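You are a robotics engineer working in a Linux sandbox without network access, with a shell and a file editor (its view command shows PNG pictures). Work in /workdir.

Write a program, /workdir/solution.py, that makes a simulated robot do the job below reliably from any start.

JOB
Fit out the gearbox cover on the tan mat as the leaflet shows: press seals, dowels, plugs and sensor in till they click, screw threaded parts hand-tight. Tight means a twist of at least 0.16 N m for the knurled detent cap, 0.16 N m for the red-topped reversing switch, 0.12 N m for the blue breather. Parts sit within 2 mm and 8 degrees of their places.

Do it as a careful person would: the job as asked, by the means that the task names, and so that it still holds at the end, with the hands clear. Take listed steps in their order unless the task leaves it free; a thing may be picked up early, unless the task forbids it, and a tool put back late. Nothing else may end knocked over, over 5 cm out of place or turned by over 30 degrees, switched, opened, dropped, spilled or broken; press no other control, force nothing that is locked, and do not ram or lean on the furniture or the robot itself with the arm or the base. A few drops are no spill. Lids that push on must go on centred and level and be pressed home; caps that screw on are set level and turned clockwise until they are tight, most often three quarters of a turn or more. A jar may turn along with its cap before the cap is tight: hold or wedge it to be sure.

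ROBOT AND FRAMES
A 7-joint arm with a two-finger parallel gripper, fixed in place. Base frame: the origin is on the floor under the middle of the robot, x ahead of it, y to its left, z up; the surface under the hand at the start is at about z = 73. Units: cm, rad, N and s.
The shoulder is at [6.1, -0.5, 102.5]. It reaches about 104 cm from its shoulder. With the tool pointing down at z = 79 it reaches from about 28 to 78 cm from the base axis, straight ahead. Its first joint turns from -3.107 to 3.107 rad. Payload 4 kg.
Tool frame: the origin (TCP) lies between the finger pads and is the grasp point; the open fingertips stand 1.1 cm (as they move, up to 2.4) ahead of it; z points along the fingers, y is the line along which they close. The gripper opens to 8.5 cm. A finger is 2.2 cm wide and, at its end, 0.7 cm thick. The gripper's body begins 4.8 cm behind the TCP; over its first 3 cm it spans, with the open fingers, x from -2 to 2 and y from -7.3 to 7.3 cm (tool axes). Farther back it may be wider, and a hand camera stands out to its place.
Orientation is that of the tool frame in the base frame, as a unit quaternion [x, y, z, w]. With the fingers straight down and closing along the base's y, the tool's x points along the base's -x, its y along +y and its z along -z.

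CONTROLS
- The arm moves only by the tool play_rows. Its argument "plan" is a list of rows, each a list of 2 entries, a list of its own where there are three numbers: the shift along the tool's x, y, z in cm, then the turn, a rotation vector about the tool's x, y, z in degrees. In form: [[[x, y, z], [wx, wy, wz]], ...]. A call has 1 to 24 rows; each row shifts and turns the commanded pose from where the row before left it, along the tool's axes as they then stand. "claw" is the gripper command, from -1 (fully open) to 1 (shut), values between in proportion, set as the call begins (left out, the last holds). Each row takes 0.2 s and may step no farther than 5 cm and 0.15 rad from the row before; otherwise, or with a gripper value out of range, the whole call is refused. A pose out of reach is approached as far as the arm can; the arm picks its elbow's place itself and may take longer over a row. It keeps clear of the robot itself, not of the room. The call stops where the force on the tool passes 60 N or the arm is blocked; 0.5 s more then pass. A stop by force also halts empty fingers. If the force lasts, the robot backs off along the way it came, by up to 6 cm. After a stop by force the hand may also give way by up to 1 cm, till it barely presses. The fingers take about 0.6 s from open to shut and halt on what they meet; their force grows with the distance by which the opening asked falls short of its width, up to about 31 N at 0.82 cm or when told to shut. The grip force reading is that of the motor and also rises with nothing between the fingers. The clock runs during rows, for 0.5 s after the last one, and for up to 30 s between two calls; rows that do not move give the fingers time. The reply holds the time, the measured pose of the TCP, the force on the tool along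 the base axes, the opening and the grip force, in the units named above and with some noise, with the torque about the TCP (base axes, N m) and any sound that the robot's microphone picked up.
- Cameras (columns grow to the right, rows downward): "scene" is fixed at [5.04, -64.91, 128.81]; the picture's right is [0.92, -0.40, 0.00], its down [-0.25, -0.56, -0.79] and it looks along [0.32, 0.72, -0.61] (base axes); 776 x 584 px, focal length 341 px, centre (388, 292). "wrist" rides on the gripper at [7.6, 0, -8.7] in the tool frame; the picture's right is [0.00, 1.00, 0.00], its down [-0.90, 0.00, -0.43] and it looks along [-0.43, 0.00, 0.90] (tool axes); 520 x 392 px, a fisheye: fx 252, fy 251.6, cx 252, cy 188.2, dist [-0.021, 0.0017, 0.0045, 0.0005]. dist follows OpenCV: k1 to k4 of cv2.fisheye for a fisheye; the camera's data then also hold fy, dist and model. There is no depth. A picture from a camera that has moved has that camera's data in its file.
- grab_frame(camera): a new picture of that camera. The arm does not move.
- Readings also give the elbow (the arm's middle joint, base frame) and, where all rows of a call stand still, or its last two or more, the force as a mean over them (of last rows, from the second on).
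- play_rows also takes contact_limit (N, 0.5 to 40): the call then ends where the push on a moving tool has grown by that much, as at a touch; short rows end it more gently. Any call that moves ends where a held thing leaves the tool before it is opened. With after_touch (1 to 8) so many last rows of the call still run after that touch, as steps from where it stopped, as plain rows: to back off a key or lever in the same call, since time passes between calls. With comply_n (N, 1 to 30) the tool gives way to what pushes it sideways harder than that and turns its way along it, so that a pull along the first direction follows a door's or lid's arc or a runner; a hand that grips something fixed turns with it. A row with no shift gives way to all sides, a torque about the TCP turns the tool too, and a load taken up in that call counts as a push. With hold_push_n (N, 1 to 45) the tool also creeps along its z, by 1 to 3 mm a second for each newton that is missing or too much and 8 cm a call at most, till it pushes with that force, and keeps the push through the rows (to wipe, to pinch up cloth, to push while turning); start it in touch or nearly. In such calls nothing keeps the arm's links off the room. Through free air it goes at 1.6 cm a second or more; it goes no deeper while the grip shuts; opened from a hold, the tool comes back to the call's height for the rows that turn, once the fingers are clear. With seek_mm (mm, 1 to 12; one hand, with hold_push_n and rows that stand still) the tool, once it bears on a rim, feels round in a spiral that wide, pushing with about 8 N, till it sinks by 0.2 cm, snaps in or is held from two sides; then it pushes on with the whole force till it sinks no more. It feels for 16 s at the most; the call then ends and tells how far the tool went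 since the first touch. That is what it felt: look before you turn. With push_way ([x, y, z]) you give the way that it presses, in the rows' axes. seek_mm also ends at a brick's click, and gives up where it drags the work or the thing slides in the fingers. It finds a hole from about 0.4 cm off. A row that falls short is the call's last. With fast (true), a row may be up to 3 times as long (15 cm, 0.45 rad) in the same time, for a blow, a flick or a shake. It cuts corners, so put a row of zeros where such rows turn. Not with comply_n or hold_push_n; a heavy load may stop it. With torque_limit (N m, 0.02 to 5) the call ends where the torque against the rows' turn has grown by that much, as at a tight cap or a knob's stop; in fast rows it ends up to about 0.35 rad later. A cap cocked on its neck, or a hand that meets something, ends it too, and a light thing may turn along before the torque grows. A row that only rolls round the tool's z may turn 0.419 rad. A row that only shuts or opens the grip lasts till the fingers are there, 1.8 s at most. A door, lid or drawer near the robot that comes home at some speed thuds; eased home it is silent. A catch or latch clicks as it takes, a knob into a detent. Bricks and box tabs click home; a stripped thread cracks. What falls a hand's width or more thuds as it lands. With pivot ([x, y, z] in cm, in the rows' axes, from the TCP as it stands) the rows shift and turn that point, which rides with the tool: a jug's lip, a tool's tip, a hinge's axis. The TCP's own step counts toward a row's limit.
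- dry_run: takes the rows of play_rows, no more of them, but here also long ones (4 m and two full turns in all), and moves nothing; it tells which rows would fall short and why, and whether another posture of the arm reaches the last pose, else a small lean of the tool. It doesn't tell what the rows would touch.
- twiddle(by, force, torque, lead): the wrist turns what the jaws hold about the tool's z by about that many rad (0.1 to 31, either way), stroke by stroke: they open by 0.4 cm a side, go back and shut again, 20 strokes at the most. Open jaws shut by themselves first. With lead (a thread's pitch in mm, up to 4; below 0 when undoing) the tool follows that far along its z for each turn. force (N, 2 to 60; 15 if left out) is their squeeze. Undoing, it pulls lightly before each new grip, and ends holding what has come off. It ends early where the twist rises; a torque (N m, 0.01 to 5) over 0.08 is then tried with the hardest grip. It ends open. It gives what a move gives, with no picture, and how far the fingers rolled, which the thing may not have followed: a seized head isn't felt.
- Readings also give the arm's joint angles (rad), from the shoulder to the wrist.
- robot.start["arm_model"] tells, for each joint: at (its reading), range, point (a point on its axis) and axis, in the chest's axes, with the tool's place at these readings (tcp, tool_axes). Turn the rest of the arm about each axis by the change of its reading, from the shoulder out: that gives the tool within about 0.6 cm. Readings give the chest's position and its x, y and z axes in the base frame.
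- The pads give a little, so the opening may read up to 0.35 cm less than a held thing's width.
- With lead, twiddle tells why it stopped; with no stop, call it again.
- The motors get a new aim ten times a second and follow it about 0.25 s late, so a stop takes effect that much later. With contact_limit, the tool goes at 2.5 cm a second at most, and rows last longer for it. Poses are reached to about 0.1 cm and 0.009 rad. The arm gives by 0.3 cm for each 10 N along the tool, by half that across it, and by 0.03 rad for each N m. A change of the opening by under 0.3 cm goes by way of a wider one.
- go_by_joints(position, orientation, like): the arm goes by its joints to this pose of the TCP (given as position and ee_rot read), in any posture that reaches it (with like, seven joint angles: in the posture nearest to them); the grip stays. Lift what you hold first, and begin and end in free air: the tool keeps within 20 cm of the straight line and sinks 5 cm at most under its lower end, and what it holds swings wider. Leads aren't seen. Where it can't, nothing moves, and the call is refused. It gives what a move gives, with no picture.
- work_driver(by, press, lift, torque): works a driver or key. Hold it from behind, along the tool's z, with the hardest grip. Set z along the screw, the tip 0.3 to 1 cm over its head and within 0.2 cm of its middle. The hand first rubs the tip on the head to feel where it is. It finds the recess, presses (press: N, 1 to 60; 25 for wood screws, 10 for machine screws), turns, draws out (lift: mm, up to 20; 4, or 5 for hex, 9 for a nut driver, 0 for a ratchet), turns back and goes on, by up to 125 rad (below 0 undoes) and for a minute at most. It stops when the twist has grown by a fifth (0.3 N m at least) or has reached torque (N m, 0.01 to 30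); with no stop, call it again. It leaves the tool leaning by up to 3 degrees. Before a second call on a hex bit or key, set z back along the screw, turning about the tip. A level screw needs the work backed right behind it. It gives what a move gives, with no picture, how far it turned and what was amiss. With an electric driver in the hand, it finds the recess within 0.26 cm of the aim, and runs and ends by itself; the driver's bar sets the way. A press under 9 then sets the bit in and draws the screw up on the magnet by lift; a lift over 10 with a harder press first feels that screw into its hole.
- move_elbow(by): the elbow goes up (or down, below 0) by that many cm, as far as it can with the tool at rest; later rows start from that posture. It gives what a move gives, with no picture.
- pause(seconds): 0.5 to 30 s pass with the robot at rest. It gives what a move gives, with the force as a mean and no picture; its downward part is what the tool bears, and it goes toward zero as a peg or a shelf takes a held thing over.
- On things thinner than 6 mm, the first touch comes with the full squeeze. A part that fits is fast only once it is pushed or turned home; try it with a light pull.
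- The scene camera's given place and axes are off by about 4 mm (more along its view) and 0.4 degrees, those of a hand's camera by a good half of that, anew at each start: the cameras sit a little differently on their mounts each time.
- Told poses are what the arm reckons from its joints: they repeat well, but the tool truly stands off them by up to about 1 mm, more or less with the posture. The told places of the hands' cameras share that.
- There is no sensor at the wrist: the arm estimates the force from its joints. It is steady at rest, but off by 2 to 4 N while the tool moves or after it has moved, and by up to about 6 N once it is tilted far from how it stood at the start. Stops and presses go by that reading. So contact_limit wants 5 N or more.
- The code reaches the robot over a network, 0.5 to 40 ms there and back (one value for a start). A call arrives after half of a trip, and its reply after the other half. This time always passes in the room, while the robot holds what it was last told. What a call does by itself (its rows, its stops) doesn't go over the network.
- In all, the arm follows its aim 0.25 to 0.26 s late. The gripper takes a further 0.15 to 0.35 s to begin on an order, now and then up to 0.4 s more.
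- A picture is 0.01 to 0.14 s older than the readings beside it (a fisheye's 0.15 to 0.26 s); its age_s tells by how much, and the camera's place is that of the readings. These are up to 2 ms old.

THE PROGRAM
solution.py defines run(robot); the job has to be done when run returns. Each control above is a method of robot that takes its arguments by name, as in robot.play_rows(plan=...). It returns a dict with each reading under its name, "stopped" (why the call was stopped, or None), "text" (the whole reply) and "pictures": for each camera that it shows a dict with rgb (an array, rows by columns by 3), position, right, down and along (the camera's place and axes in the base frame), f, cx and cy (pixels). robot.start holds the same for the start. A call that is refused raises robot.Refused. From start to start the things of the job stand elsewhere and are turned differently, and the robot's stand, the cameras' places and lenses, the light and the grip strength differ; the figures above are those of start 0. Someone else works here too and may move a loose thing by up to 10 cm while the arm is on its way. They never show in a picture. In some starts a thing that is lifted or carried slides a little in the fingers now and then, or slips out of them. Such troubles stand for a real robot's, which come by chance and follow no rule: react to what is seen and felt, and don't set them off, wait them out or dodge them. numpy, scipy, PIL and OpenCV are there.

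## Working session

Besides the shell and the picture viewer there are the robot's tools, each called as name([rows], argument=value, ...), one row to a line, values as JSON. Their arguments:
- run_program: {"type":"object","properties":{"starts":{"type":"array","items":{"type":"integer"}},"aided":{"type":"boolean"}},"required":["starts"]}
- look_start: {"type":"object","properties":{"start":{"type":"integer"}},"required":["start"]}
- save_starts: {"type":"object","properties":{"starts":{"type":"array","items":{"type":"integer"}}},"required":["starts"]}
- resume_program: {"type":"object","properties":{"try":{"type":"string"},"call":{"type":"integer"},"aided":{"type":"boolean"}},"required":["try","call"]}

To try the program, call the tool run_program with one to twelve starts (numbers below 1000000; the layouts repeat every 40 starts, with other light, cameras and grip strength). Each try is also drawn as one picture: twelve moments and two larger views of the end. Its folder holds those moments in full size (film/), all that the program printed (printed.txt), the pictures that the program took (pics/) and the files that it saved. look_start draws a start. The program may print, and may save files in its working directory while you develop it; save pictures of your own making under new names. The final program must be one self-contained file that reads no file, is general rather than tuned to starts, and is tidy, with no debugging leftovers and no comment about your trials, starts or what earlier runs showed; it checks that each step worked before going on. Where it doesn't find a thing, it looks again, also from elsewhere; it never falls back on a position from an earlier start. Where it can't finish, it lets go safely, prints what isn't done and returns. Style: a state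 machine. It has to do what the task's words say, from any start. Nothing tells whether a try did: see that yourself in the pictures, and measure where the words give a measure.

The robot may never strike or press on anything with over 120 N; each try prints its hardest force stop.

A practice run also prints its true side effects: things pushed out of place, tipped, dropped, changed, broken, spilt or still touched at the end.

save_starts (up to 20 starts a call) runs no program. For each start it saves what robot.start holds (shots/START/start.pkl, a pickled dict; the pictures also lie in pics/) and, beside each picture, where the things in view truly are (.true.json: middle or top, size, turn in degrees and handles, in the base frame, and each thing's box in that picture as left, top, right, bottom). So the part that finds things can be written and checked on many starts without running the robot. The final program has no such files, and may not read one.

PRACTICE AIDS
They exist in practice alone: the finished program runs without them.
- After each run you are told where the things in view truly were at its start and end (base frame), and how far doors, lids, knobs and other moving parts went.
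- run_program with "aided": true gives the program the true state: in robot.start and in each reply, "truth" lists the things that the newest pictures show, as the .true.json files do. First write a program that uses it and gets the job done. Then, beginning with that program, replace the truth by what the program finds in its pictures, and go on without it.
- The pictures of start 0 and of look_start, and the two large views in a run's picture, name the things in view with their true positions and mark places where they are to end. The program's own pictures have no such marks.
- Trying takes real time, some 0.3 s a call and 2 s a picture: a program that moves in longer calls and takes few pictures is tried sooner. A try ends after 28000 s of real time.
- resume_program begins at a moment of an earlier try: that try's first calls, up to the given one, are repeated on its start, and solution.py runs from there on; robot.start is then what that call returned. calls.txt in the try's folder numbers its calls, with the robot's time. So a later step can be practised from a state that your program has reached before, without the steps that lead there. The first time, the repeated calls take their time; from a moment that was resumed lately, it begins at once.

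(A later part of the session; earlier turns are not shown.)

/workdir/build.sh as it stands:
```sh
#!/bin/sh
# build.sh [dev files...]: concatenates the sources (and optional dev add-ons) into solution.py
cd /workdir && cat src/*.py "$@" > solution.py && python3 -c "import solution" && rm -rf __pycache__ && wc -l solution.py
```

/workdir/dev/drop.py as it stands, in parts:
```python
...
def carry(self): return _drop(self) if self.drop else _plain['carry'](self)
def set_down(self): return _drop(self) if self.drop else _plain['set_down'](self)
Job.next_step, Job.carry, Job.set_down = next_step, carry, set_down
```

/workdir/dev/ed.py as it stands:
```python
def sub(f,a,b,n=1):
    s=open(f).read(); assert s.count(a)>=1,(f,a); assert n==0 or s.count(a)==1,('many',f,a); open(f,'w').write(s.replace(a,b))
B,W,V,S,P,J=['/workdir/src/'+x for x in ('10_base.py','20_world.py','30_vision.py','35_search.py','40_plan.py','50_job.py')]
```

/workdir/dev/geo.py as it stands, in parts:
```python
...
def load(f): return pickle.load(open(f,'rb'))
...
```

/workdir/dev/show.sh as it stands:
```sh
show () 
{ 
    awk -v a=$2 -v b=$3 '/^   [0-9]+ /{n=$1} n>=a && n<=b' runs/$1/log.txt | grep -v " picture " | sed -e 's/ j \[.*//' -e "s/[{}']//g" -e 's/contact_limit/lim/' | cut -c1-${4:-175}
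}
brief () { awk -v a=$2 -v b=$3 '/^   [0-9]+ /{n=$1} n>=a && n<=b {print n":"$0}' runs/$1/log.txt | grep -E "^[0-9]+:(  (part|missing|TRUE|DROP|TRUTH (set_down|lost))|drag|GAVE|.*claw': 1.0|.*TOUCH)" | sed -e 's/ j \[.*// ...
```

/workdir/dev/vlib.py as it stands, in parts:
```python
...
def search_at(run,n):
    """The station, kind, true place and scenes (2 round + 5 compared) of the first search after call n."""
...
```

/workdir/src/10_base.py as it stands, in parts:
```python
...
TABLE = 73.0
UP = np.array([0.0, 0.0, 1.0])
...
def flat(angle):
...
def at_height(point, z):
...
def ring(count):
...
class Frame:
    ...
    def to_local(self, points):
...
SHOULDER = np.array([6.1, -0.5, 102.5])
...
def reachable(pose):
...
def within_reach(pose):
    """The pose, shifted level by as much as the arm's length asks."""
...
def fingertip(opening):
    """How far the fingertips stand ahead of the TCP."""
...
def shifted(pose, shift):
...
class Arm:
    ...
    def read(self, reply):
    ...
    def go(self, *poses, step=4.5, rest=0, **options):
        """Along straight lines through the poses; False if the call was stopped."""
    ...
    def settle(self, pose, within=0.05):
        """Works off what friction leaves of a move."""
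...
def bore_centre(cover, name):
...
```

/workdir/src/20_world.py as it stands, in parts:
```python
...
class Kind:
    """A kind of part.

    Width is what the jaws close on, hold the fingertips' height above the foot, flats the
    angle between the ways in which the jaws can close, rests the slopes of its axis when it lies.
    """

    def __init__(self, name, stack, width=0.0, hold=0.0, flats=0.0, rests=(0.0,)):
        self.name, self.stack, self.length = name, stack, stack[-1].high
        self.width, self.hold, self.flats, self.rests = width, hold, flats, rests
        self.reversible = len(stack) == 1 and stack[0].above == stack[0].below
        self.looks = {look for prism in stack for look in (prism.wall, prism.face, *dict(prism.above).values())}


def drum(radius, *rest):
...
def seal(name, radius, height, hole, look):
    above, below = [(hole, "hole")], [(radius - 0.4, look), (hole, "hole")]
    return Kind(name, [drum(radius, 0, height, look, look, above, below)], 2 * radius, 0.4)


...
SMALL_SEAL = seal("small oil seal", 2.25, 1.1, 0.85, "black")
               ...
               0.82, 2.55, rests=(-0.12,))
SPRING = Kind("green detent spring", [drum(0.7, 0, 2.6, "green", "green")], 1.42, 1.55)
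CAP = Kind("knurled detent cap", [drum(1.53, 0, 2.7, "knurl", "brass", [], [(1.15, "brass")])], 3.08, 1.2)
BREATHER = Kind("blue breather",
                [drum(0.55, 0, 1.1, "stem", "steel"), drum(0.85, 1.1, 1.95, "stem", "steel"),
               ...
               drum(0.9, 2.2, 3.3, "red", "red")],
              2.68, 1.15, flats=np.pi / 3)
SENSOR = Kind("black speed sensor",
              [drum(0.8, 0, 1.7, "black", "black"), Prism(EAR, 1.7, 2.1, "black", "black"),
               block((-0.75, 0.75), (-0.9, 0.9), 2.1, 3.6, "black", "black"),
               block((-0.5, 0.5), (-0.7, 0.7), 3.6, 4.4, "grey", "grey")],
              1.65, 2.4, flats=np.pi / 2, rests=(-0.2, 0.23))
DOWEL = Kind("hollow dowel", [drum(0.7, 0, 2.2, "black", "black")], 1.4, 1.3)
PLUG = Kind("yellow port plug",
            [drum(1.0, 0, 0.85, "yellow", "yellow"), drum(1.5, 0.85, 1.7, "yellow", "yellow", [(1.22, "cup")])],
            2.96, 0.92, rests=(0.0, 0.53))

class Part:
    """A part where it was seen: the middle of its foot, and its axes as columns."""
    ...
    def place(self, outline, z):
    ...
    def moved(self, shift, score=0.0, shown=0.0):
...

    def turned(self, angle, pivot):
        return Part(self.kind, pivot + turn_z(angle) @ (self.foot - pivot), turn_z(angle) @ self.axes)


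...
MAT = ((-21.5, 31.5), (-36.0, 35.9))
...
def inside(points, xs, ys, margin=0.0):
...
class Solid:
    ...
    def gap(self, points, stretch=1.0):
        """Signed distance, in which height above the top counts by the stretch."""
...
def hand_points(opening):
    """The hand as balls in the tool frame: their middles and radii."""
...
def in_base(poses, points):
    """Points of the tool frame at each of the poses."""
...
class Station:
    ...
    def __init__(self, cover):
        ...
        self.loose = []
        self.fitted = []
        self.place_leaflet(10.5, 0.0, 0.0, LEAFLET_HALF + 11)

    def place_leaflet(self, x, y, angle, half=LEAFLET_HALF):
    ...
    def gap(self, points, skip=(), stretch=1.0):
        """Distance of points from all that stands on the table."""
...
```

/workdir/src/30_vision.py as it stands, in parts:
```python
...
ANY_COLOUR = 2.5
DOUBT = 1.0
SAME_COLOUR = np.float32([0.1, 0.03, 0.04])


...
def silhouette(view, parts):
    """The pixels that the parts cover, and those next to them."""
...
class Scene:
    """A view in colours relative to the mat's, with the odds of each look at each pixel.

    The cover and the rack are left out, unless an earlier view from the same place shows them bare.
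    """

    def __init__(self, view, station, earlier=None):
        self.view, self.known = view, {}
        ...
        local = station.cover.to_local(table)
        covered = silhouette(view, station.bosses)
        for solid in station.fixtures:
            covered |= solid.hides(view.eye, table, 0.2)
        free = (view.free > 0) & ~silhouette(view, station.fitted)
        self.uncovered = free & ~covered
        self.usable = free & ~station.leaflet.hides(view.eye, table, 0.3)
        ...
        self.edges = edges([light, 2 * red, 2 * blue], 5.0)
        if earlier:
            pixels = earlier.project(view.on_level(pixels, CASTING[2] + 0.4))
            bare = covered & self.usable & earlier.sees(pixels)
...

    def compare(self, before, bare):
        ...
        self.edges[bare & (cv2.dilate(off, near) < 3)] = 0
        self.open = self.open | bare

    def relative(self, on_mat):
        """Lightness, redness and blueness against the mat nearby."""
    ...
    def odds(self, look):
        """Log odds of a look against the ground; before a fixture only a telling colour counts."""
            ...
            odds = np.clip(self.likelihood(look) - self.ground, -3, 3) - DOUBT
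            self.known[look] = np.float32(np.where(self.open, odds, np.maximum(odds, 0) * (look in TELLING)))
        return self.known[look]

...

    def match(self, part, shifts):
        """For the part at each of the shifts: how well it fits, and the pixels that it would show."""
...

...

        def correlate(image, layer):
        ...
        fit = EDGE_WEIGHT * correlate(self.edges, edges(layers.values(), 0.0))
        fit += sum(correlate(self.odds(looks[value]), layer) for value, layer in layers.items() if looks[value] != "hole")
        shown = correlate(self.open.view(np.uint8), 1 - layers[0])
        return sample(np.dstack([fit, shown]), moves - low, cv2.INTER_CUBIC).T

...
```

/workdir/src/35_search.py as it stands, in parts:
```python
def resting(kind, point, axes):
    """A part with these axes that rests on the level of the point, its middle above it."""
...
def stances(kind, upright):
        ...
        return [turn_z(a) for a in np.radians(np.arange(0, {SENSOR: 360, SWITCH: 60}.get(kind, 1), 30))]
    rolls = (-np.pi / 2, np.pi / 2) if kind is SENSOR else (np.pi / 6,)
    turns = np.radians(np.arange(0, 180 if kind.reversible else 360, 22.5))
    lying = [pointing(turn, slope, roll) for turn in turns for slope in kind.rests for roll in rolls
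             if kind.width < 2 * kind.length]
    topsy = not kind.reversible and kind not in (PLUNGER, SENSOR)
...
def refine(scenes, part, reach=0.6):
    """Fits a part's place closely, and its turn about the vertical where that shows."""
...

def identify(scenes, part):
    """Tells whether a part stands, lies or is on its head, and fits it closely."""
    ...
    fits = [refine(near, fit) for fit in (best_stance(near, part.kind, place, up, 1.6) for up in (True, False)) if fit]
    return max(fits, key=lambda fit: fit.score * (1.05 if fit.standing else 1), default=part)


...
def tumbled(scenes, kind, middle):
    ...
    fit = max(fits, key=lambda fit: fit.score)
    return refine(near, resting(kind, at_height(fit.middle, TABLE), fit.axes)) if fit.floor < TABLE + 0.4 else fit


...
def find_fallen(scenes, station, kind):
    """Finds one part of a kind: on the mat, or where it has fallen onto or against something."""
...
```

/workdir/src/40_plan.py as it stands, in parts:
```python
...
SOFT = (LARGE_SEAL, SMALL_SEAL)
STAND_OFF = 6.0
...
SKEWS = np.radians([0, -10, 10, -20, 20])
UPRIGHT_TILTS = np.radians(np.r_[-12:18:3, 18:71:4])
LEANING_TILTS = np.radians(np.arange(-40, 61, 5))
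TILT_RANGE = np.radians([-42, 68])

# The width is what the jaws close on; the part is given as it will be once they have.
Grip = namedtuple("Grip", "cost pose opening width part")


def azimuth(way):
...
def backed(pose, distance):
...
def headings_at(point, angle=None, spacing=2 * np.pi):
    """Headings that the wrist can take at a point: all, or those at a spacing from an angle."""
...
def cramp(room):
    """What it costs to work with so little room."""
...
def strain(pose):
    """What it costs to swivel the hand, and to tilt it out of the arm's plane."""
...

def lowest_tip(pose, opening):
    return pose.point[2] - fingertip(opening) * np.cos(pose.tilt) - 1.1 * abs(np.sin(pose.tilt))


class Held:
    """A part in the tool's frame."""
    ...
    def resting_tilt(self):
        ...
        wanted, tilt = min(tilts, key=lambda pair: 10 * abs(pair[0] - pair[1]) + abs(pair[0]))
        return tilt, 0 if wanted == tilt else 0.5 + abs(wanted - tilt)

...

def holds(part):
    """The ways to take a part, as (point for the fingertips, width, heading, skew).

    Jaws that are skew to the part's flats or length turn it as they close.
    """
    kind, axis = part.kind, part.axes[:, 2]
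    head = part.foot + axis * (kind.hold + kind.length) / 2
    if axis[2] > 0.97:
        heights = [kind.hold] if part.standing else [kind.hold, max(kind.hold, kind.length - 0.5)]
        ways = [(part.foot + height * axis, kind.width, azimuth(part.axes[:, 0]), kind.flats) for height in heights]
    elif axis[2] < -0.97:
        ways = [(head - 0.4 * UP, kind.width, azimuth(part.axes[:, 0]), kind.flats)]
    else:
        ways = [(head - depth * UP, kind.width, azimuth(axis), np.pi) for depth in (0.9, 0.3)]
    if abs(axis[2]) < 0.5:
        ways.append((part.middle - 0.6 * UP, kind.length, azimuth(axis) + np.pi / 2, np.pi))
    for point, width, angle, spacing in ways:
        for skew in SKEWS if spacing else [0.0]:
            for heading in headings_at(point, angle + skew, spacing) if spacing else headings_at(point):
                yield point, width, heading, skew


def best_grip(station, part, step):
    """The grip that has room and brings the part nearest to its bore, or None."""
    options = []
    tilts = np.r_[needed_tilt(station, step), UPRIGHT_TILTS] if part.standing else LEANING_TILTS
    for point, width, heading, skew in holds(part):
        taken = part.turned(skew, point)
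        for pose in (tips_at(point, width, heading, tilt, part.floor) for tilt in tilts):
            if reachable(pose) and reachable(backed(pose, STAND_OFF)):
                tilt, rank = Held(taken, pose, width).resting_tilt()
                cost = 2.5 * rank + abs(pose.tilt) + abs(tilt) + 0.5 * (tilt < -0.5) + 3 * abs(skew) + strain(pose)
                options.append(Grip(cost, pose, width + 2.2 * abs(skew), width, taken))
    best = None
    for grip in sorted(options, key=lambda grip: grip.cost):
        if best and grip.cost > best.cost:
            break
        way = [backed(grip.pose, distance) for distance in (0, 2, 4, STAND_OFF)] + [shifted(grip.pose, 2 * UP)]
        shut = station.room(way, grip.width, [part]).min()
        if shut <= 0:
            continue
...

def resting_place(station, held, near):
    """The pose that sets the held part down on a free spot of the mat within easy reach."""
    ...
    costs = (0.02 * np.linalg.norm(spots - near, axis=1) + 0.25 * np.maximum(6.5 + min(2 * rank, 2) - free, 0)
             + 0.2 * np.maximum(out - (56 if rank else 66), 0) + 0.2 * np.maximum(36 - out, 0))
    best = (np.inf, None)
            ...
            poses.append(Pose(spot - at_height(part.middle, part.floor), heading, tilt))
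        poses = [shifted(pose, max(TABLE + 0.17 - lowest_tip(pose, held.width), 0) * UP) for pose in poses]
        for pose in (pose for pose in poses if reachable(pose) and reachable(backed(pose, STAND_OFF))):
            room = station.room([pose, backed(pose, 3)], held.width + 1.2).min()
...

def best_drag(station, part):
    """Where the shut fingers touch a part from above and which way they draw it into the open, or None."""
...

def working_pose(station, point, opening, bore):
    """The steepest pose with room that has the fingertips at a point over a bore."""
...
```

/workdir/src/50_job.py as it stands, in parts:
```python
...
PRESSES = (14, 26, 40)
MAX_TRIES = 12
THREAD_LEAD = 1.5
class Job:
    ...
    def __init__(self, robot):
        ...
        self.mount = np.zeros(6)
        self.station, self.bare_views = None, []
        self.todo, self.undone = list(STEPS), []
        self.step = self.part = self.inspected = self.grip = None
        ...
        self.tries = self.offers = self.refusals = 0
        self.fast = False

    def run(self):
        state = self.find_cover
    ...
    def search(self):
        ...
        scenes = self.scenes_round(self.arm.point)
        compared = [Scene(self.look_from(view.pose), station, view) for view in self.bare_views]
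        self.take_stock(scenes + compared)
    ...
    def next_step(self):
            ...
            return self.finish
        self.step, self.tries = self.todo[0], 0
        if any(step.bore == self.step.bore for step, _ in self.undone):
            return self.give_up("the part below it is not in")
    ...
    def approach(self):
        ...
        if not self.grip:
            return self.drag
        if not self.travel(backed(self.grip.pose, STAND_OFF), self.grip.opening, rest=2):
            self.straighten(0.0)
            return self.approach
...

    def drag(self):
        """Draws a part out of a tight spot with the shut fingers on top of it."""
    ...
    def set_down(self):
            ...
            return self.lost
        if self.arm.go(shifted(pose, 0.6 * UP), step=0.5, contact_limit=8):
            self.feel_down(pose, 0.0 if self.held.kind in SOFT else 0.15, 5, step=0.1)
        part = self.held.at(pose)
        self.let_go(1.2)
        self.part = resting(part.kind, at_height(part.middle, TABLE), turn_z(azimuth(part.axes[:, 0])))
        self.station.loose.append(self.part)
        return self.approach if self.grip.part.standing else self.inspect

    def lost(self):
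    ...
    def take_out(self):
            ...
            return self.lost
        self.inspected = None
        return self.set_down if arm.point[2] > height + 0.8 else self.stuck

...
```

View /tmp/a.png

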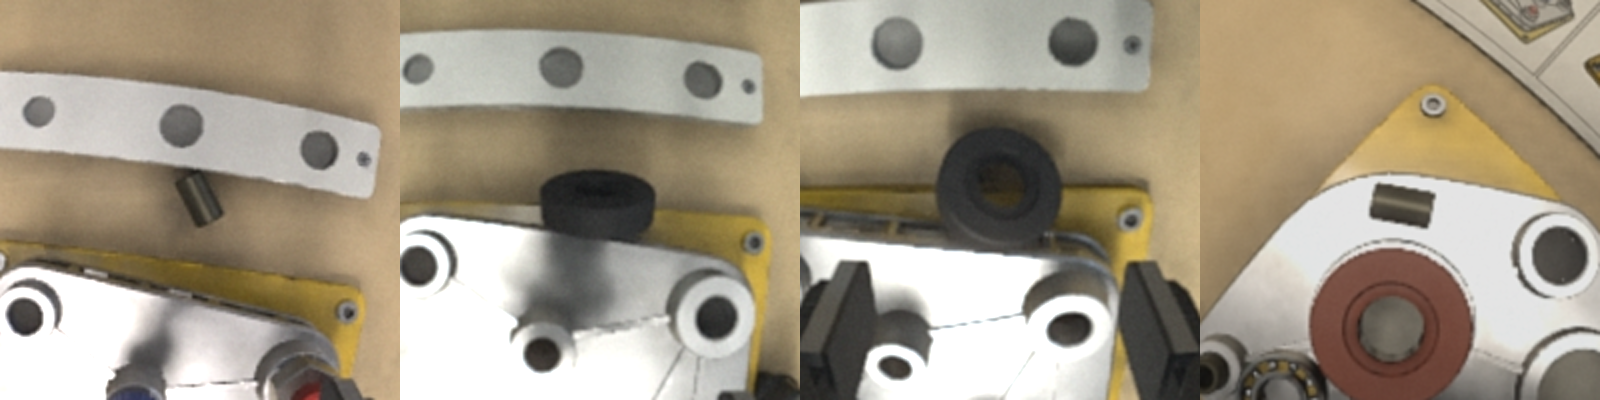

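```bash
cd /workdir && . dev/show.sh; brief 018_start101 422 520 150 | cut -d: -f2- | grep -v "^  TRUE"; echo;  brief 018_start106 480 590 150 | cut -d: -f2- | grep -v "^  TRUE"; echo; brief 018_start104 188 280 150 | cut -d: -f2-
```

```text
  DROP mat at [45.7 39.7 78.5] local [-11.5  24.7  78.5] tilt 34
  TRUTH lost [44.9, 36.8, 74.0] yaw -73.0 tilt 95 z [72.2, 75.7] hand off [-5.21  1.78  1.91]
  odd [(large oil se, [38.2, -14.7, 73.6], [0.0, 0.0, -1.0], 11677, 6908), (black speed , [44.3, 37.4, 74.3], [-0.73, -0.64, 0.23], 4619, 2943)]
  odd [(large oil se, [38.2, -14.7, 73.6], [0.0, 0.0, -1.0], 11677, 6908), (black speed , [44.4, 37.4, 74.2], [-0.74, -0.64, -0.2], 3837, 2492)]
  part [46.04 38.81 74.6 ] axis [-0.74 -0.64 -0.2 ] q 1.37 grip cost 8.71 w 4.4 open 6.7 tilt 0
   459 t1168 3 claw: 1.0 p[44.39, 37.33, 75.76] f[-2, -2, 0] w4.56 g27.5 
  TRUTH set_down [44.9, 36.8, 77.0] yaw -74.0 tilt 95 z [75.3, 78.8] hand off [ 1.3  -0.31  0.19]
   464 t1176 9 lim: 5 p[39.64, 19.86, 75.78] f[0, -2, 2] w4.56 g27.6 stopped in row 9: TOUCH
  odd [(large oil se, [38.2, -14.7, 73.6], [0.0, 0.0, -1.0], 11677, 6908), (black speed , [39.6, 19.8, 74.3], [-0.03, -0.97, 0.23], 4089, 2582)]
  part [39.64 21.8  73.78] axis [-0.07 -0.97  0.23] q 1.32 grip cost 2.89 w 1.65 open 3.1 tilt -10
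   480 t1210 3 claw: 1.0 p[39.41, 18.31, 76.72] f[1, -1, -1] w1.59 g28.3 
  TRUTH set_down [40.3, 19.8, 77.1] yaw -63.0 tilt 98 z [75.5, 78.8] hand off [-0.58 -1.44  0.3 ]
   485 t1221 8 lim: 5 p[43.77, 42.34, 77.39] f[2, 2, -1] w1.59 g27.7 stopped in row 8: TOUCH
  odd [(large oil se, [38.2, -14.7, 73.6], [0.0, 0.0, -1.0], 11677, 6908), (black speed , [48.2, 46.7, 74.3], [0.1, 0.97, 0.23], 3792, 2358)]
  part [48.08 44.78 73.78] axis [0.14 0.96 0.23] q 1.34 grip cost 3.41 w 1.65 open 3.5 tilt -10
   504 t1280 3 claw: 1.0 p[48.52, 48.24, 76.71] f[1, -3, 0] w1.68 g27.9 
  TRUTH set_down [47.5, 46.9, 77.0] yaw 150.0 tilt 93 z [75.3, 78.7] hand off [-0.97 -0.76  0.45]
   509 t1290 8 lim: 5 p[45.23, 42.41, 77.4] f[1, 0, -2] w1.68 g28.0 stopped in row 8: TOUCH
  odd [(large oil se, [38.2, -14.7, 73.6], [0.0, 0.0, -1.0], 11677, 6908)]

  TRUTH set_down [49.4, 30.7, 78.2] yaw -55.0 tilt 1 z [76.0, 80.5] hand off [ 0.07 -0.05  0.06]
  DROP cover at [66.5 23.1 82.5] local [ -3.8 -15.6  82.5] tilt 5
  TRUTH lost [69.5, 25.2, 74.2] yaw -39.0 tilt 97 z [72.6, 75.9] hand off [ 3.85 -1.56  7.9 ]
  odd [(black speed , [69.5, 24.3, 74.2], [0.98, 0.03, -0.2], 6544, 5033)]
  odd [(black speed , [69.6, 24.3, 74.3], [0.97, 0.03, 0.23], 3007, 2160)]
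  part [67.43 24.31 73.78] axis [0.97 0.   0.23] q 1.34 grip cost 10.07 w 1.65 open 3.9 tilt 25
   511 t1158 3 claw: 1.0 p[70.23, 24.46, 76.85] f[2, 0, 2] w1.58 g32.6 
  TRUTH set_down [69.6, 25.6, 77.2] yaw -22.0 tilt 100 z [75.6, 78.8] hand off [-0.21 -1.58 -0.08]
  odd [(black speed , [63.9, 8.7, 74.3], [0.96, -0.14, 0.23], 3751, 2488)]
  part [61.98  8.86 73.78] axis [ 0.96 -0.14  0.23] q 1.27 grip cost 2.44 w 1.65 open 3.1 tilt -10
   533 t1200 3 claw: 1.0 p[65.43, 8.38, 76.71] f[-2, 1, 0] w1.58 g32.6 
  TRUTH set_down [63.9, 9.3, 77.2] yaw 6.0 tilt 98 z [75.6, 78.8] hand off [-0.45 -1.5   0.24]
   538 t1208 7 lim: 5 p[60.14, 8.32, 77.44] f[2, 1, 2] w1.58 g32.8 stopped in row 6: TOUCH
  odd [(black speed , [66.1, 8.2, 74.3], [0.89, 0.4, 0.23], 3696, 2382)]
  part [64.4   7.39 73.78] axis [0.89 0.4  0.23] q 1.36 grip cost 2.43 w 1.65 open 3.1 tilt -10
   554 t1242 3 claw: 1.0 p[67.61, 8.83, 76.73] f[0, 0, 0] w1.58 g32.6 
  TRUTH set_down [65.8, 8.8, 77.2] yaw 41.0 tilt 99 z [75.6, 78.8] hand off [-0.43 -1.5   0.22]
   559 t1250 7 lim: 5 p[62.22, 8.44, 77.49] f[4, 3, 5] w1.58 g32.6 stopped in row 6: TOUCH
  odd [(black speed , [68.1, 8.4, 74.3], [0.9, 0.37, 0.23], 3807, 2367)]
  part [66.33  7.55 73.78] axis [0.9  0.37 0.23] q 1.30 grip cost 2.42 w 1.65 open 3.1 tilt -10
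   574 t1285 3 claw: 1.0 p[69.55, 8.95, 76.75] f[1, 2, 1] w1.65 g32.6 
  TRUTH set_down [67.7, 9.0, 77.1] yaw 58.0 tilt 97 z [75.4, 78.7] hand off [-0.71 -1.44  0.33]
   579 t1294 7 lim: 5 p[64.31, 8.36, 77.47] f[3, 4, 4] w1.58 g33.4 stopped in row 6: TOUCH
  odd [(black speed , [70.1, 9.3, 74.2], [0.34, 0.92, -0.2], 3630, 2620)]
  part [69.29  7.4  74.6 ] axis [ 0.41  0.89 -0.2 ] q 1.33 grip cost 4.95 w 1.65 open 3.1 tilt -10

  DROP cover at [48.1 29.1 83. ] local [ 2.4 11.6 83. ] tilt 13
  TRUTH lost [51.6, 36.9, 73.7] yaw -114.0 tilt 90 z [72.7, 74.7] hand off [ 4.19 -5.2   9.75]
  odd [(green detent, [51.6, 36.9, 73.7], [-0.92, 0.38, 0.0], 2267, 1449)]
  TRUE [([51.6, 36.9, 73.7], 90)]
  odd [(green detent, [51.6, 36.8, 73.7], [-0.91, 0.41, 0.0], 1721, 1063)]
  TRUE [([51.6, 36.9, 73.7], 90)]
  part [52.73 36.3  73.7 ] axis [-0.92  0.38  0.  ] q 1.36 grip cost 10.67 w 2.6 open 4.9 tilt 20
   221 t371 3 claw: 1.0 p[51.26, 36.51, 75.77] f[0, 3, -2] w2.92 g31.9 
  TRUTH set_down [51.7, 36.8, 76.7] yaw -113.0 tilt 90 z [75.7, 77.6] hand off [0.1  0.09 0.01]
   226 t379 8 lim: 5 p[34.34, 35.07, 75.77] f[-2, 2, 0] w2.92 g31.3 stopped in row 8: TOUCH
  odd [(green detent, [34.8, 35.2, 73.7], [-0.82, 0.57, 0.0], 1904, 1073)]
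  TRUE [([34.7, 35.3, 73.7], 90)]
  part [35.76 34.6  73.7 ] axis [-0.82  0.57  0.  ] q 1.47 grip cost 3.28 w 1.42 open 2.9 tilt -25
   243 t408 3 claw: 1.0 p[34.55, 35.5, 75.91] f[0, 1, 0] w1.44 g32.0 
  TRUTH set_down [34.8, 35.3, 76.7] yaw -125.0 tilt 90 z [75.7, 77.7] hand off [ 0.05  0.09 -0.02]
  missing [green detent spring] odd []
  odd []
  TRUE [([37.7, 48.8, 74.3], 180)]
  part [37.72 48.71 73.  ] axis [0. 0. 1.] q 1.24 grip cost 0.00 w 1.42 open 2.9 tilt 0
```

```bash
cd /workdir && export OMP_NUM_THREADS=1 && python - <<'E'
import pickle,collections
R=collections.defaultdict(set)
for o in pickle.load(open('/tmp/set.pkl','rb')):
    t=o['t']
    if 5<t['tilt']<175: R[t['name']].add((o['run'][-3:],t['tilt'],t['centre'][2]))
for k,v in R.items(): print(k,sorted(collections.Counter((b,c) for a,b,c in v).items()))
E
python dev/gallery.py sensor 80 120 1
```

```text
blue breather [((70, 74.1), 6), ((90, 74.3), 2), ((127, 74.8), 1)]
black speed sensor [((95, 74.0), 5), ((97, 74.2), 1), ((101, 74.1), 2), ((104, 74.9), 1), ((137, 75.4), 1)]
small oil seal [((48, 75.0), 1), ((48, 75.1), 1), ((67, 75.3), 1), ((90, 75.2), 1)]
detent plunger [((97, 73.6), 1)]
yellow port plug [((17, 74.1), 1), ((26, 74.1), 1), ((55, 74.2), 1), ((55, 74.3), 1)]
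hollow dowel [((90, 73.7), 3)]
green detent spring [((90, 73.7), 3)]
red-topped reversing switch [((90, 74.3), 3), ((109, 74.4), 2)]
knurled detent cap [((20, 74.8), 1)]
```

```bash
cd /workdir && export OMP_NUM_THREADS=1 && python dev/gallery.py sensor 80 120; cp /tmp/a.png /tmp/a1.png;  python dev/gallery.py plug 10 100; python -c "
import cv2,numpy as np
a,b=cv2.imread('/tmp/a1.png'),cv2.imread('/tmp/a.png'); cv2.imwrite('/tmp/a.png',np.vstack([a[240:720],b[:480]]))"
```

```text
(no output)
```

View /tmp/a.png

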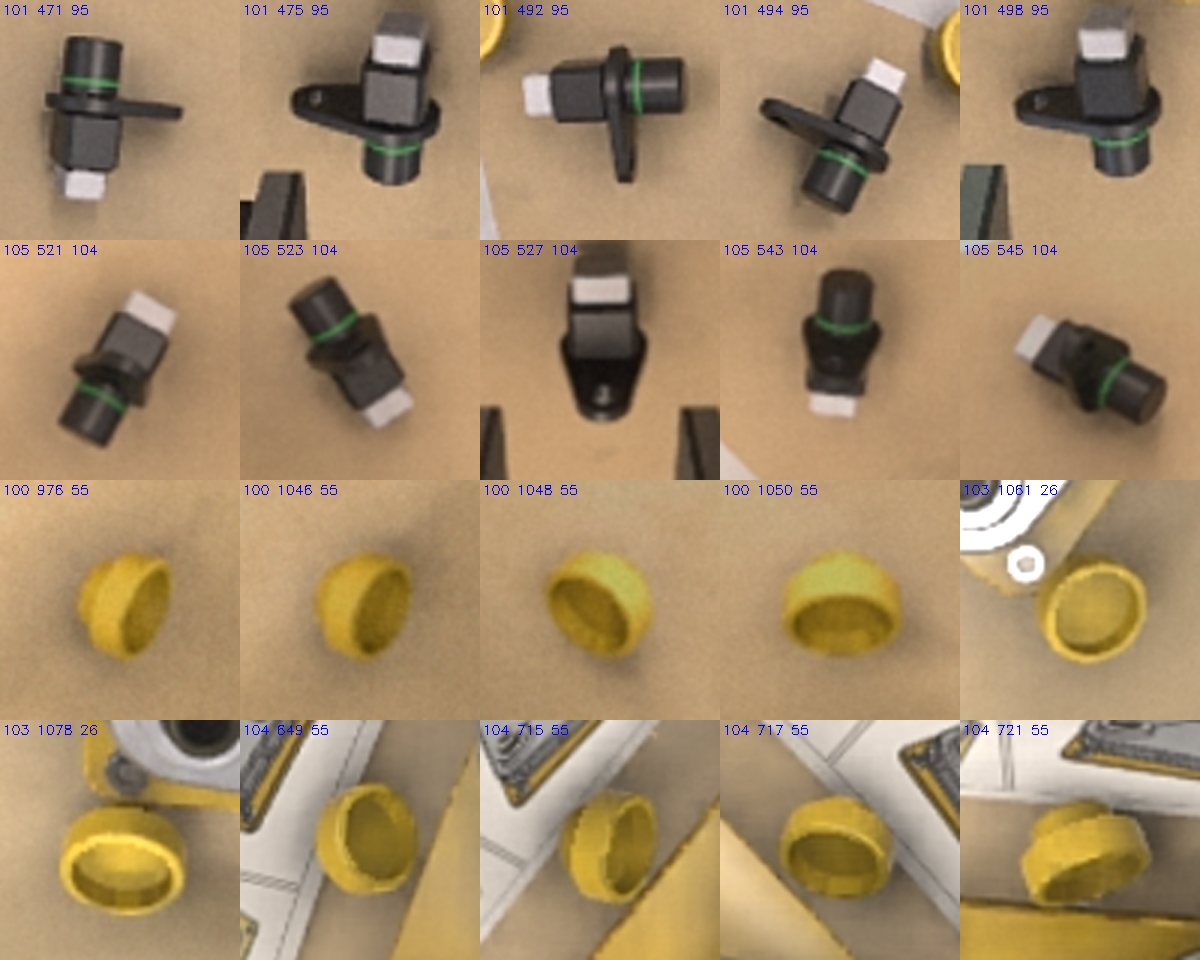

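```bash
cd /workdir && export OMP_NUM_THREADS=1 && cat > /tmp/e.py <<'E'
exec(open('/workdir/dev/ed.py').read())
# ---- kinds
sub(W,'''    angle between the ways in which the jaws can close, rests the slopes of its axis when it lies.
    """

    def __init__(self, name, stack, width=0.0, hold=0.0, flats=0.0, rests=(0.0,)):
        self.name, self.stack, self.length = name, stack, stack[-1].high
        self.width, self.hold, self.flats, self.rests = width, hold, flats, rests
''','''    angle between the ways in which the jaws can close, rests the slopes of its axis when it lies.
    It counts as upside down where its edges fit better that way by more than the turnover factor.
    """

    def __init__(self, name, stack, width=0.0, hold=0.0, flats=0.0, rests=(0.0,), turnover=None):
        self.name, self.stack, self.length = name, stack, stack[-1].high
        self.width, self.hold, self.flats, self.rests, self.turnover = width, hold, flats, rests, turnover
        self.waist = next(prism for prism in stack if prism.high > hold)
        self.head = max((self.waist.low + self.waist.high) / 2, min(1.45, self.length - 0.6))
''')
sub(W,'''above, below)], 2 * radius, 0.4)''','''above, below)], 2 * radius, 0.4, turnover=1.2)''')
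sub(W,'''SPRING = Kind("green detent spring", [drum(0.7, 0, 2.6, "green", "green")], 1.42, 1.55)''',
 '''SPRING = Kind("green detent spring",
              [drum(0.7, 0, 2.6, "green", "green", [(0.45, "hole")], [(0.45, "hole")])], 1.42, 1.55)''')
sub(W,'''CAP = Kind("knurled detent cap", [drum(1.53, 0, 2.7, "knurl", "brass", [], [(1.15, "brass")])], 3.08, 1.2)''',
 '''CAP = Kind("knurled detent cap",
           [drum(1.53, 0, 2.7, "knurl", "brass", [], [(1.15, "brass")])], 3.08, 1.2, turnover=1.3)''')
sub(W,'''2.68, 1.15, flats=np.pi / 3)''','''2.68, 1.15, flats=np.pi / 3, rests=(0.0, -0.33))''')
sub(W,'''rests=(-0.2, 0.23))''','''rests=(-0.14,))''')
sub(W,'''2.96, 0.92, rests=(0.0, 0.53))''','''2.96, 0.92, rests=(0.0, 0.6), turnover=0.88)''')
sub(W,'''    def turned(self, angle, pivot):''','''    def flipped(self):
        return Part(self.kind, 2 * self.middle - self.foot, self.axes * [1, -1, -1], self.score, self.shown)

    def girth(self, way):
        """How wide it is along a direction where the jaws take it."""
        return np.ptp(self.place(self.kind.waist.outline, 0.0) @ way)

    def turned(self, angle, pivot):''')
sub(W,'''        self.fitted = []
''','''        self.fitted = []
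        self.shunned = []
''')
# ---- vision
sub(V,'''    The cover and the rack are left out, unless an earlier view from the same place shows them bare.
    """

    def __init__(self, view, station, earlier=None):''','''    The cover and the rack are left out, unless there is an earlier view from the same place to
    compare with; fitted parts are left out, but for those that it shows too.
    """

    def __init__(self, view, station, earlier=None, shown=()):''')
sub(V,'''        covered = silhouette(view, station.bosses)
''','''        covered = silhouette(view, station.bosses + list(shown))
''')
sub(V,'''~silhouette(view, station.fitted)
''','''~silhouette(view, [part for part in station.fitted if part not in shown])
''')
sub(V,'''        if earlier:
            pixels''','''        self.changed = np.zeros((rows, columns), bool)
        if earlier:
            pixels''')
sub(V,'''        self.open = self.open | bare
''','''        self.open = self.open | bare
        self.changed = bare & (cv2.morphologyEx(off, cv2.MORPH_CLOSE, np.ones((5, 5), np.uint8)) > 8)
''')
sub(V,'''            self.known[look] = np.float32(''','''            odds = np.where(self.changed, np.maximum(odds, CHANGE), odds)
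            self.known[look] = np.float32(''')
sub(V,'''DOUBT = 1.0
''','''DOUBT = 1.0
CHANGE = 1.0
''')
sub(V,'''    def match(self, part, shifts):''','''    def match(self, part, shifts, by_colour=True):''')
sub(V,'''        fit += sum(correlate(self.odds(looks[value]), layer) for value, layer in layers.items() if looks[value] != "hole")
''','''        fit += sum(correlate(self.odds(looks[value]), layer) for value, layer in layers.items()
                   if by_colour and looks[value] != "hole")
''')
# ---- search
sub(S,'''    rolls = (-np.pi / 2, np.pi / 2) if kind is SENSOR else (np.pi / 6,)''','''    rolls = (-np.pi / 2, np.pi / 2, np.pi) if kind is SENSOR else (np.pi / 6,)''')
sub(S,'''for slope in kind.rests for roll in rolls
             if kind.width < 2 * kind.length]''','''for slope in kind.rests for roll in rolls]''')
sub(S,'''def identify(scenes, part):''','''def right_way(scenes, part):
    """The part or the same turned over, for kinds whose ends differ in their edges alone."""
    slope = abs(part.axes[2, 2])
    if not part.kind.turnover or (len(part.kind.stack) > 1 and slope < 0.8):
        return part
    ends = sorted((part, refine(scenes, part.flipped(), 0.3)), key=lambda end: -end.axes[2, 2])
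    up, down = (sum(scene.match(end, np.zeros((1, 3)), False)[0, 0] for scene in scenes) for end in ends)
    end = ends[int(down > up * part.kind.turnover ** slope)]
    return end.moved(0.0, max(end.score, part.score), end.shown)


def identify(scenes, part):''')
sub(S,'''    return max(fits, key=lambda fit: fit.score * (1.05 if fit.standing else 1), default=part)
''','''    return right_way(near, max(fits, key=lambda fit: fit.score * (1.05 if fit.standing else 1))) if fits else part
''')
sub(S,'''    return refine(near, resting(kind, at_height(fit.middle, TABLE), fit.axes)) if fit.floor < TABLE + 0.4 else fit
''','''    if fit.floor < TABLE + 0.4:
        fit = refine(near, resting(kind, at_height(fit.middle, TABLE), fit.axes))
    return right_way(near, fit)
''')
# ---- plan
sub(P,'''TILT_RANGE = np.radians([-42, 68])
''','''TILT_RANGE = np.radians([-42, 68])
TIPPING_TILT = np.radians(80)
''')
sub(P,'''# The width is what the jaws close on; the part is given as it will be once they have.
Grip = namedtuple("Grip", "cost pose opening width part")''','''# The width is what the jaws close on; the part is given as it will be once they have.
# With a final grip it can go straight into its bore.
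Grip = namedtuple("Grip", "cost pose opening width part final", defaults=[False])''')
sub(P,'''        return tilt, 0 if wanted == tilt else 0.5 + abs(wanted - tilt)''','''        tilt = TIPPING_TILT if wanted > TIPPING_TILT + 0.3 else tilt
        return tilt, 0 if wanted == tilt else 0.5 + abs(wanted - tilt)''')
s=open(P).read(); a=s.index('def holds(part):'); b=s.index('def resting_place(')
s=s[:a]+'''def holds(part):
    """The ways to take a part, as (point for the fingertips, width, heading, skew, risk).

    Jaws that are skew to the part's flats or length turn it as they close.
    """
    kind, axis = part.kind, part.axes[:, 2]
    head, turn = part.foot + axis * kind.head, azimuth(part.axes[:, 0])
    if axis[2] > 0.97:
        heights = [kind.hold] if part.standing else [kind.hold, max(kind.hold, kind.length - 0.5)]
        ways = [(part.foot + height * axis, kind.width, turn, kind.flats, risk) for risk, height in enumerate(heights)]
    elif axis[2] < -0.97:
        ways = [(head - 0.4 * UP, kind.width, turn, kind.flats, 0)]
    else:
        width = part.girth(flat(azimuth(axis) + np.pi / 2))
        ways = [(head - depth * UP, width, azimuth(axis), np.pi, risk) for depth, risk in ((1.0, 0), (0.4, 3))]
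    if abs(axis[2]) < 0.5:
        ways += [(part.middle + share * kind.width * UP, kind.length, azimuth(axis) + np.pi / 2, np.pi, risk)
                 for share, risk in ((-0.3, 0), (0.1, 2))]
    for point, width, angle, spacing, risk in ways:
        for skew in SKEWS if spacing else [0.0]:
            for heading in headings_at(point, angle + skew, spacing) if spacing else headings_at(point):
                yield point, width, heading, skew, risk


def shunning(station, pose):
    """What a pose costs for being like those that have failed."""
    return 3 * sum(np.linalg.norm(pose.point - other.point) < 2 and abs(pose.heading - other.heading) < 0.3
                   and abs(pose.tilt - other.tilt) < 0.3 for other in station.shunned)


def best_grip(station, part, step):
    """The grip that has room and brings the part nearest to its bore, or None."""
    options = []
    tilts = np.r_[needed_tilt(station, step), UPRIGHT_TILTS] if part.standing else LEANING_TILTS
    for point, width, heading, skew, risk in holds(part):
        taken = part.turned(skew, point)
        for pose in (tips_at(point, width, heading, tilt, part.floor) for tilt in tilts):
            if reachable(pose) and reachable(backed(pose, STAND_OFF)):
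                tilt, rank = Held(taken, pose, width).resting_tilt()
                cost = (2.5 * rank + abs(pose.tilt) + abs(tilt) + 0.5 * (tilt < -0.5) + 3 * abs(skew) + risk
                        + strain(pose) + shunning(station, pose))
                grip = Grip(cost, pose, width + 2.2 * abs(skew), width, taken, part.standing)
                options.append(grip)
                options += [grip._replace(cost=cost + 1.5, pose=shifted(pose, aside * flat(heading)), final=False)
                            for aside in (-0.75, 0.75)]
    best = None
    for grip in sorted(options, key=lambda grip: grip.cost):
        if best and grip.cost > best.cost:
            break
        if station.room([grip.pose], grip.width, [part])[0] <= 0:
            continue
        way = [backed(grip.pose, distance) for distance in (0, 2, 4, STAND_OFF)] + [shifted(grip.pose, 2 * UP)]
        shut = station.room(way, grip.width, [part]).min()
        final = grip.final and shut > 0 and bool(placing(station, Held(grip.part, grip.pose, grip.width), step))
        for play, risk in ((1.5, 0.0), (0.7, 0.4)):
            room = min(shut, station.room(way, grip.opening + play, [part]).min())
            cost = grip.cost + (not final) + risk + cramp(room)
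            if room > 0 and not (best and cost > best.cost):
                best = grip._replace(cost=cost, opening=grip.opening + play, final=final)
    return best


'''+s[b:]
a=s.index('def best_drag('); b=s.index('def working_pose(')
s=s[:a]+'''def best_sweep(station, part):
    """Where the shut fingers come down beside a part and the shift that pushes it into the open, or None."""
    outline, options = part.corners + 0.3 * UP, []
    tight = min(station.gap(outline, [part], 10).min(), 0.2) - 0.3
    for way in ring(16):
        for length in (3, 6, 10):
            gaps = station.gap(outline + np.arange(1, length + 0.5)[:, None, None] * way, [part], 10).min(1)
            end = part.middle + way * length
            if gaps.min() > tight and inside(station.cover.to_local(end), *MAT, 3):
                nearer = np.linalg.norm(part.middle - SHOULDER) - np.linalg.norm(end - SHOULDER)
                options.append((min(gaps[-1], 5) + 0.2 * nearer - 0.15 * length, way, length))
    for _, way, length in sorted(options, key=lambda option: -option[0]):
        behind = ((part.middle - part.corners) @ way).max() + 1.5
        start = at_height(part.middle - behind * way, max(part.floor, part.middle[2] - 0.8))
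        poses = [tips_at(start, 0.0, heading, tilt, start[2]) for heading in headings_at(start)
                 for tilt in np.radians([0, 15, 30, 45, 60])]
        paths = [[shifted(pose, 2.5 * UP)] + [shifted(pose, way * at) for at in np.linspace(0, length + 0.6, 5)]
                 for pose in poses if not shunning(station, pose)]
        paths = [path for path in paths if all(map(reachable, path))]
        if paths:
            room = np.min([station.room(poses, 0.0, [part]) for poses in zip(*paths)], 0)
            best = np.argmin(cramp(room) + [0.5 * path[1].tilt + strain(path[1]) for path in paths])
            if room[best] > 0:
                return paths[best][1], way * (length + 0.6)
    return None


'''+s[b:]
open(P,'w').write(s)
sub(P,'''             + 0.2 * np.maximum(out - (56 if rank else 66), 0) + 0.2 * np.maximum(36 - out, 0))''',
 '''             + 0.2 * np.maximum(out - (52 if rank else 66), 0) + 0.2 * np.maximum((44 if rank else 36) - out, 0))''')
sub(P,'''        poses = [shifted(pose, max(TABLE + 0.17 - lowest_tip(pose, held.width), 0) * UP) for pose in poses]
''','''        poses = [shifted(pose, max(TABLE - lowest_point(pose, held.width), 0) * UP) for pose in poses]
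''')
sub(P,'''def lowest_tip(pose, opening):
    return pose.point[2] - fingertip(opening) * np.cos(pose.tilt) - 1.1 * abs(np.sin(pose.tilt))
''','''def lowest_point(pose, opening):
    """How low the hand reaches, with a margin."""
    middles, radii = hand_points(opening)
    return (in_base([pose], middles)[0, :, 2] - radii - np.where(radii, 0.5, 0.17)).min()
''')
# ---- job
sub(J,'MAX_TRIES = 12','MAX_TRIES = 20')
sub(J,'''        self.station, self.bare_views = None, []
''','''        self.station, self.bare_views, self.bare_with = None, [], []
''')
sub(J,'''Scene(self.look_from(view.pose), station, view) for view''','''Scene(self.look_from(view.pose), station, view, self.bare_with) for view''')
sub(J,'''        self.step, self.tries = self.todo[0], 0
''','''        if self.step and self.step.kind is SMALL_SEAL:
            self.bare_views, self.bare_with = self.tour(COVER_VIEWS), list(self.station.fitted)
        self.step, self.tries, self.station.shunned = self.todo[0], 0, []
''')
sub(J,'''            return self.drag
        if not self.travel(backed(self.grip.pose, STAND_OFF), self.grip.opening, rest=2):
''','''            return self.sweep
        if not self.travel(backed(self.grip.pose, STAND_OFF), self.grip.opening, rest=2):
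            station.shunned.append(self.grip.pose)
''')
s=open(J).read(); a=s.index('    def drag(self):'); b=s.index('    def set_down(self):')
s=s[:a]+'''    def sweep(self):
        """Pushes a part out of a tight spot with the shut fingers."""
        arm, plan = self.arm, best_sweep(self.station, self.part)
        if not plan:
            return self.give_up("the hand has no room to take it")
        pose, shift = plan
        self.station.shunned.append(pose)
        self.travel(within_reach(shifted(pose, 3 * UP)), 0.0)
        if arm.go(shifted(pose, 2.5 * UP), pose, step=0.5, contact_limit=8):
            arm.go(shifted(pose, shift), step=0.4, contact_limit=12)
        arm.go(shifted(arm.pose, -0.3 * shift / np.linalg.norm(shift)), within_reach(shifted(arm.pose, 3 * UP)), step=1.0)
        self.station.loose.remove(self.part)
        return self.search

    def pick(self):
        """Grips the part, checks its width and lifts it."""
        arm, station, part, grip = self.arm, self.station, self.part, self.grip
        self.travel(backed(grip.pose, 4), grip.opening)
        arm.go(backed(grip.pose, 2.2), step=2.0)
        if arm.go(grip.pose, step=0.5, contact_limit=10):
            arm.settle(grip.pose)
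        station.loose.remove(part)
        station.shunned.append(grip.pose)
        if np.linalg.norm(arm.point - grip.pose.point) > 0.6:
            self.let_go()
            return self.search
        arm.sounds.clear()
        self.fast = False
        self.close_on(part.kind, grip.width)
        self.held = Held(grip.part, arm.pose, grip.width)
        self.held.centre()
        if not self.holding() or (part.standing and part.kind not in SOFT and abs(arm.opening - grip.width) > 0.35):
            stub = part.kind is PLUG and abs(arm.opening - np.ptp(PLUG.stack[0].outline)) < 0.2
            self.let_go(grip.opening - grip.width)
            if not stub:
                return self.search
            self.inspected = part.flipped()
            station.loose.append(self.inspected)
            return self.approach
        if part.kind not in SOFT:
            self.held.width = arm.opening
        if np.linalg.norm((part.middle - bore_centre(station.cover, self.step.bore))[:2]) < 1:
            self.target = grip.pose
            return self.take_out
        arm.go(shifted(arm.pose, 1.0 * UP), within_reach(shifted(arm.pose, 3.0 * UP)), step=1.0)
        if not self.holding():
            return self.lost
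        station.shunned.pop()
        return self.carry if grip.final and placing(station, self.held, self.step) else self.set_down

'''+s[b:]
open(J,'w').write(s)
sub(J,'''        if self.arm.go(shifted(pose, 0.6 * UP), step=0.5, contact_limit=8):
            self.feel_down(pose, 0.0 if self.held.kind in SOFT else 0.15, 5, step=0.1)
        part = self.held.at(pose)
''','''        part = self.held.at(pose)
        upright = abs(part.axes[2, 2]) > 0.98
        if self.arm.go(shifted(pose, (0.6 if upright else 0.3) * UP), step=0.5, contact_limit=8) and upright:
            self.feel_down(pose, 0.0 if self.held.kind in SOFT else 0.15, 5, step=0.1)
''')
sub(J,'''        return self.approach if self.grip.part.standing else self.inspect
''','''        return self.approach if self.grip.part.standing and not self.failed else self.inspect
''')
sub(J,'''        self.fast = False
        self.close_on''','''        self.fast = self.failed = False
        self.close_on''')
sub(J,'''        self.fast = False

''','''        self.fast = self.failed = False

''')
sub(J,'''        self.inspected = None
        return self.set_down if''','''        self.failed = True
        return self.set_down if''')
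E
python /tmp/e.py && ./build.sh dev/trace.py
cat > /tmp/a.py <<'E'
exec(open('/workdir/dev/vlib.py').read())
import re
for run in sorted(glob.glob('/workdir/runs/018_*')):
    n=0
    for l in open(run+'/log.txt'):
        m=re.match(r'   (\d+) ',l)
        if m: n=int(m[1])
        if 'DROP' in l:
            st,k,t,sc=search_at(run.split('/')[-1],n); t0=time.time()
            f=find_fallen(sc,st,k); s=f'{run[-3:]} {n} {k.name[-14:]:14} '
            if t:
                c=np.array(t['centre']); s+=f"z{c[2]} tilt {t['tilt']:3} "
                if f: s+=f"err {np.round(f.middle-c,1)} tilt {np.degrees(np.arccos(f.axes[2,2])):.0f} q {f.score/max(1,f.shown):.2f} mat {f.on_mat}"
                else: s+='NOT FOUND'
            else: s+='unseen '+(f'PHANTOM {f.middle.round(1)} {f.score:.0f} {f.shown:.0f}' if f else '')
            print(s,f'{time.time()-t0:.0f}s',flush=True)
E
cp /tmp/a.py dev/ev_fallen.py; timeout 570 python dev/ev_fallen.py
```

```text
1876 solution.py
100 85 large oil seal z76.9 tilt   0 err [ 0.   0.1 -0. ] tilt 7 q 1.97 mat False 17s
100 197 small oil seal z75.2 tilt  90 err [0.  0.1 0. ] tilt 90 q 2.04 mat True 13s
100 356 detent plunger z76.8 tilt  97 err [0.1 0.2 0. ] tilt 84 q 1.57 mat False 10s
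100 451  detent spring z74.3 tilt   0 err [0.  0.2 0. ] tilt 0 q 1.33 mat True 8s
100 530 blue breather  z74.3 tilt  90 err [-0.   0.1 -0.1] tilt 90 q 1.66 mat True 11s
100 965 llow port plug z74.3 tilt  55 err [0.  0.1 0. ] tilt 56 q 1.63 mat True 5s
101 88 large oil seal z73.6 tilt 180 err [-0.  0.  0.] tilt 180 q 1.77 mat True 5s
101 206 detent plunger z79.2 tilt   0 err [-0.1  0.   0.2] tilt 3 q 1.35 mat False 8s
101 267 blue breather  z77.4 tilt  90 err [-0.1 -0.   0.1] tilt 90 q 2.34 mat False 14s
101 422 k speed sensor z74.0 tilt  95 err [-0.5  0.6  0.2] tilt 98 q 1.59 mat True 39s
101 555 hollow dowel   z73.7 tilt  90 err [-0.1 -0.1 -0. ] tilt 90 q 1.05 mat True 5s
101 613 hollow dowel   z73.7 tilt  90 err [-0.2 -0.1 -0. ] tilt 90 q 2.20 mat True 1s
103 35 e ball bearing z77.9 tilt  27 err [ 0.  -0.1 -0. ] tilt 22 q 1.37 mat False 13s
103 112 l ball bearing z73.7 tilt   0 err [ 0.  -0.1  0. ] tilt 0 q 1.77 mat True 7s
103 170 large oil seal z73.6 tilt   0 err [ 0.1 -0.1  0. ] tilt 0 q 1.84 mat True 13s
103 271  detent spring z77.5 tilt   0 err [ 0.  -0.2  0.1] tilt 0 q 1.87 mat False 2s
103 388 blue breather  z77.9 tilt   0 err [ 0.1 -0.2  0.1] tilt 3 q 2.71 mat False 14s
103 547 hollow dowel   z73.7 tilt  90 err [ 0.1 -0.1 -0. ] tilt 90 q 1.56 mat True 4s
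103 765 llow port plug z73.8 tilt 180 err [ 0.1 -0.1  0. ] tilt 180 q 1.79 mat True 9s
103 1051 llow port plug z74.1 tilt  26 err [-0.2 -0.3 -0.2] tilt 0 q 2.07 mat True 10s
104 32 e ball bearing z73.8 tilt   0 err [ 0. -0. -0.] tilt 0 q 1.73 mat True 10s
104 188  detent spring z73.7 tilt  90 err [ 0. -0. -0.] tilt 90 q 1.58 mat True 4s
104 337 blue breather  z74.8 tilt 127 err [0.1 0.  0.1] tilt 125 q 1.40 mat True 8s
104 442 versing switch z74.4 tilt 109 err [-0.1 -0.1 -0. ] tilt 90 q 1.19 mat True 14s
104 639 llow port plug z74.2 tilt  55 err [-0.  -0.2  0.1] tilt 56 q 2.10 mat True 8s
104 727 llow port plug z73.8 tilt   0 err [ 0.1 -0.   0. ] tilt 0 q 2.45 mat True 6s
105 32 e ball bearing z77.6 tilt  16 err [-0.2  0.1 -0.3] tilt 15 q 1.34 mat False 16s
105 103 l ball bearing z73.7 tilt   0 err [-0.1  0.   0. ] tilt 0 q 1.62 mat True 10s
105 294 blue breather  z77.3 tilt  70 err [-0.1  0.1  0.1] tilt 68 q 2.37 mat False 13s
105 481 k speed sensor z78.1 tilt  95 err [ 0.2  0.1 -0.6] tilt 88 q 1.57 mat False 47s
105 790 llow port plug z73.8 tilt   0 err [0.  0.2 0. ] tilt 0 q 2.37 mat True 4s
105 845 llow port plug z73.8 tilt   0 err [-0.2  0.1  0. ] tilt 0 q 2.14 mat True 4s
105 904 llow port plug z73.8 tilt   0 err [0.  0.1 0. ] tilt 0 q 2.34 mat True 2s
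106 197  detent spring z73.7 tilt  90 err [ 0.1 -0.  -0. ] tilt 90 q 1.79 mat True 4s
106 393 versing switch z77.9 tilt  37 err [ 0.  -0.1 -0.3] tilt 28 q 2.21 mat False 12s
106 480 k speed sensor z74.2 tilt  97 err [ 0.  -0.9 -0. ] tilt 98 q 1.36 mat True 43s
106 780 llow port plug z77.5 tilt 159 err [ 0.1 -0.4 -0.2] tilt 28 q 1.73 mat False 6s
106 862 llow port plug z74.1 tilt  17 err [-0.1 -0.2 -0.2] tilt 0 q 2.30 mat True 8s
t93 33 e ball bearing z77.5 tilt  14 err [-0.  -0.2  0.2] tilt 11 q 1.48 mat False 10s
t93 105 l ball bearing z77.6 tilt  27 err [-0.1 -0.1 -0.4] tilt 13 q 1.35 mat False 10s
t93 235  detent spring z76.9 tilt  90 err [-0.  -0.1  0. ] tilt 89 q 1.28 mat False 2s
t93 325 versing switch z77.6 tilt  95 err [-0.1 -0.2 -0.1] tilt 92 q 1.60 mat False 15s
t93 542 hollow dowel   z76.9 tilt  90 err [ 0.  -0.1  0.1] tilt 85 q 2.08 mat False 4s
```

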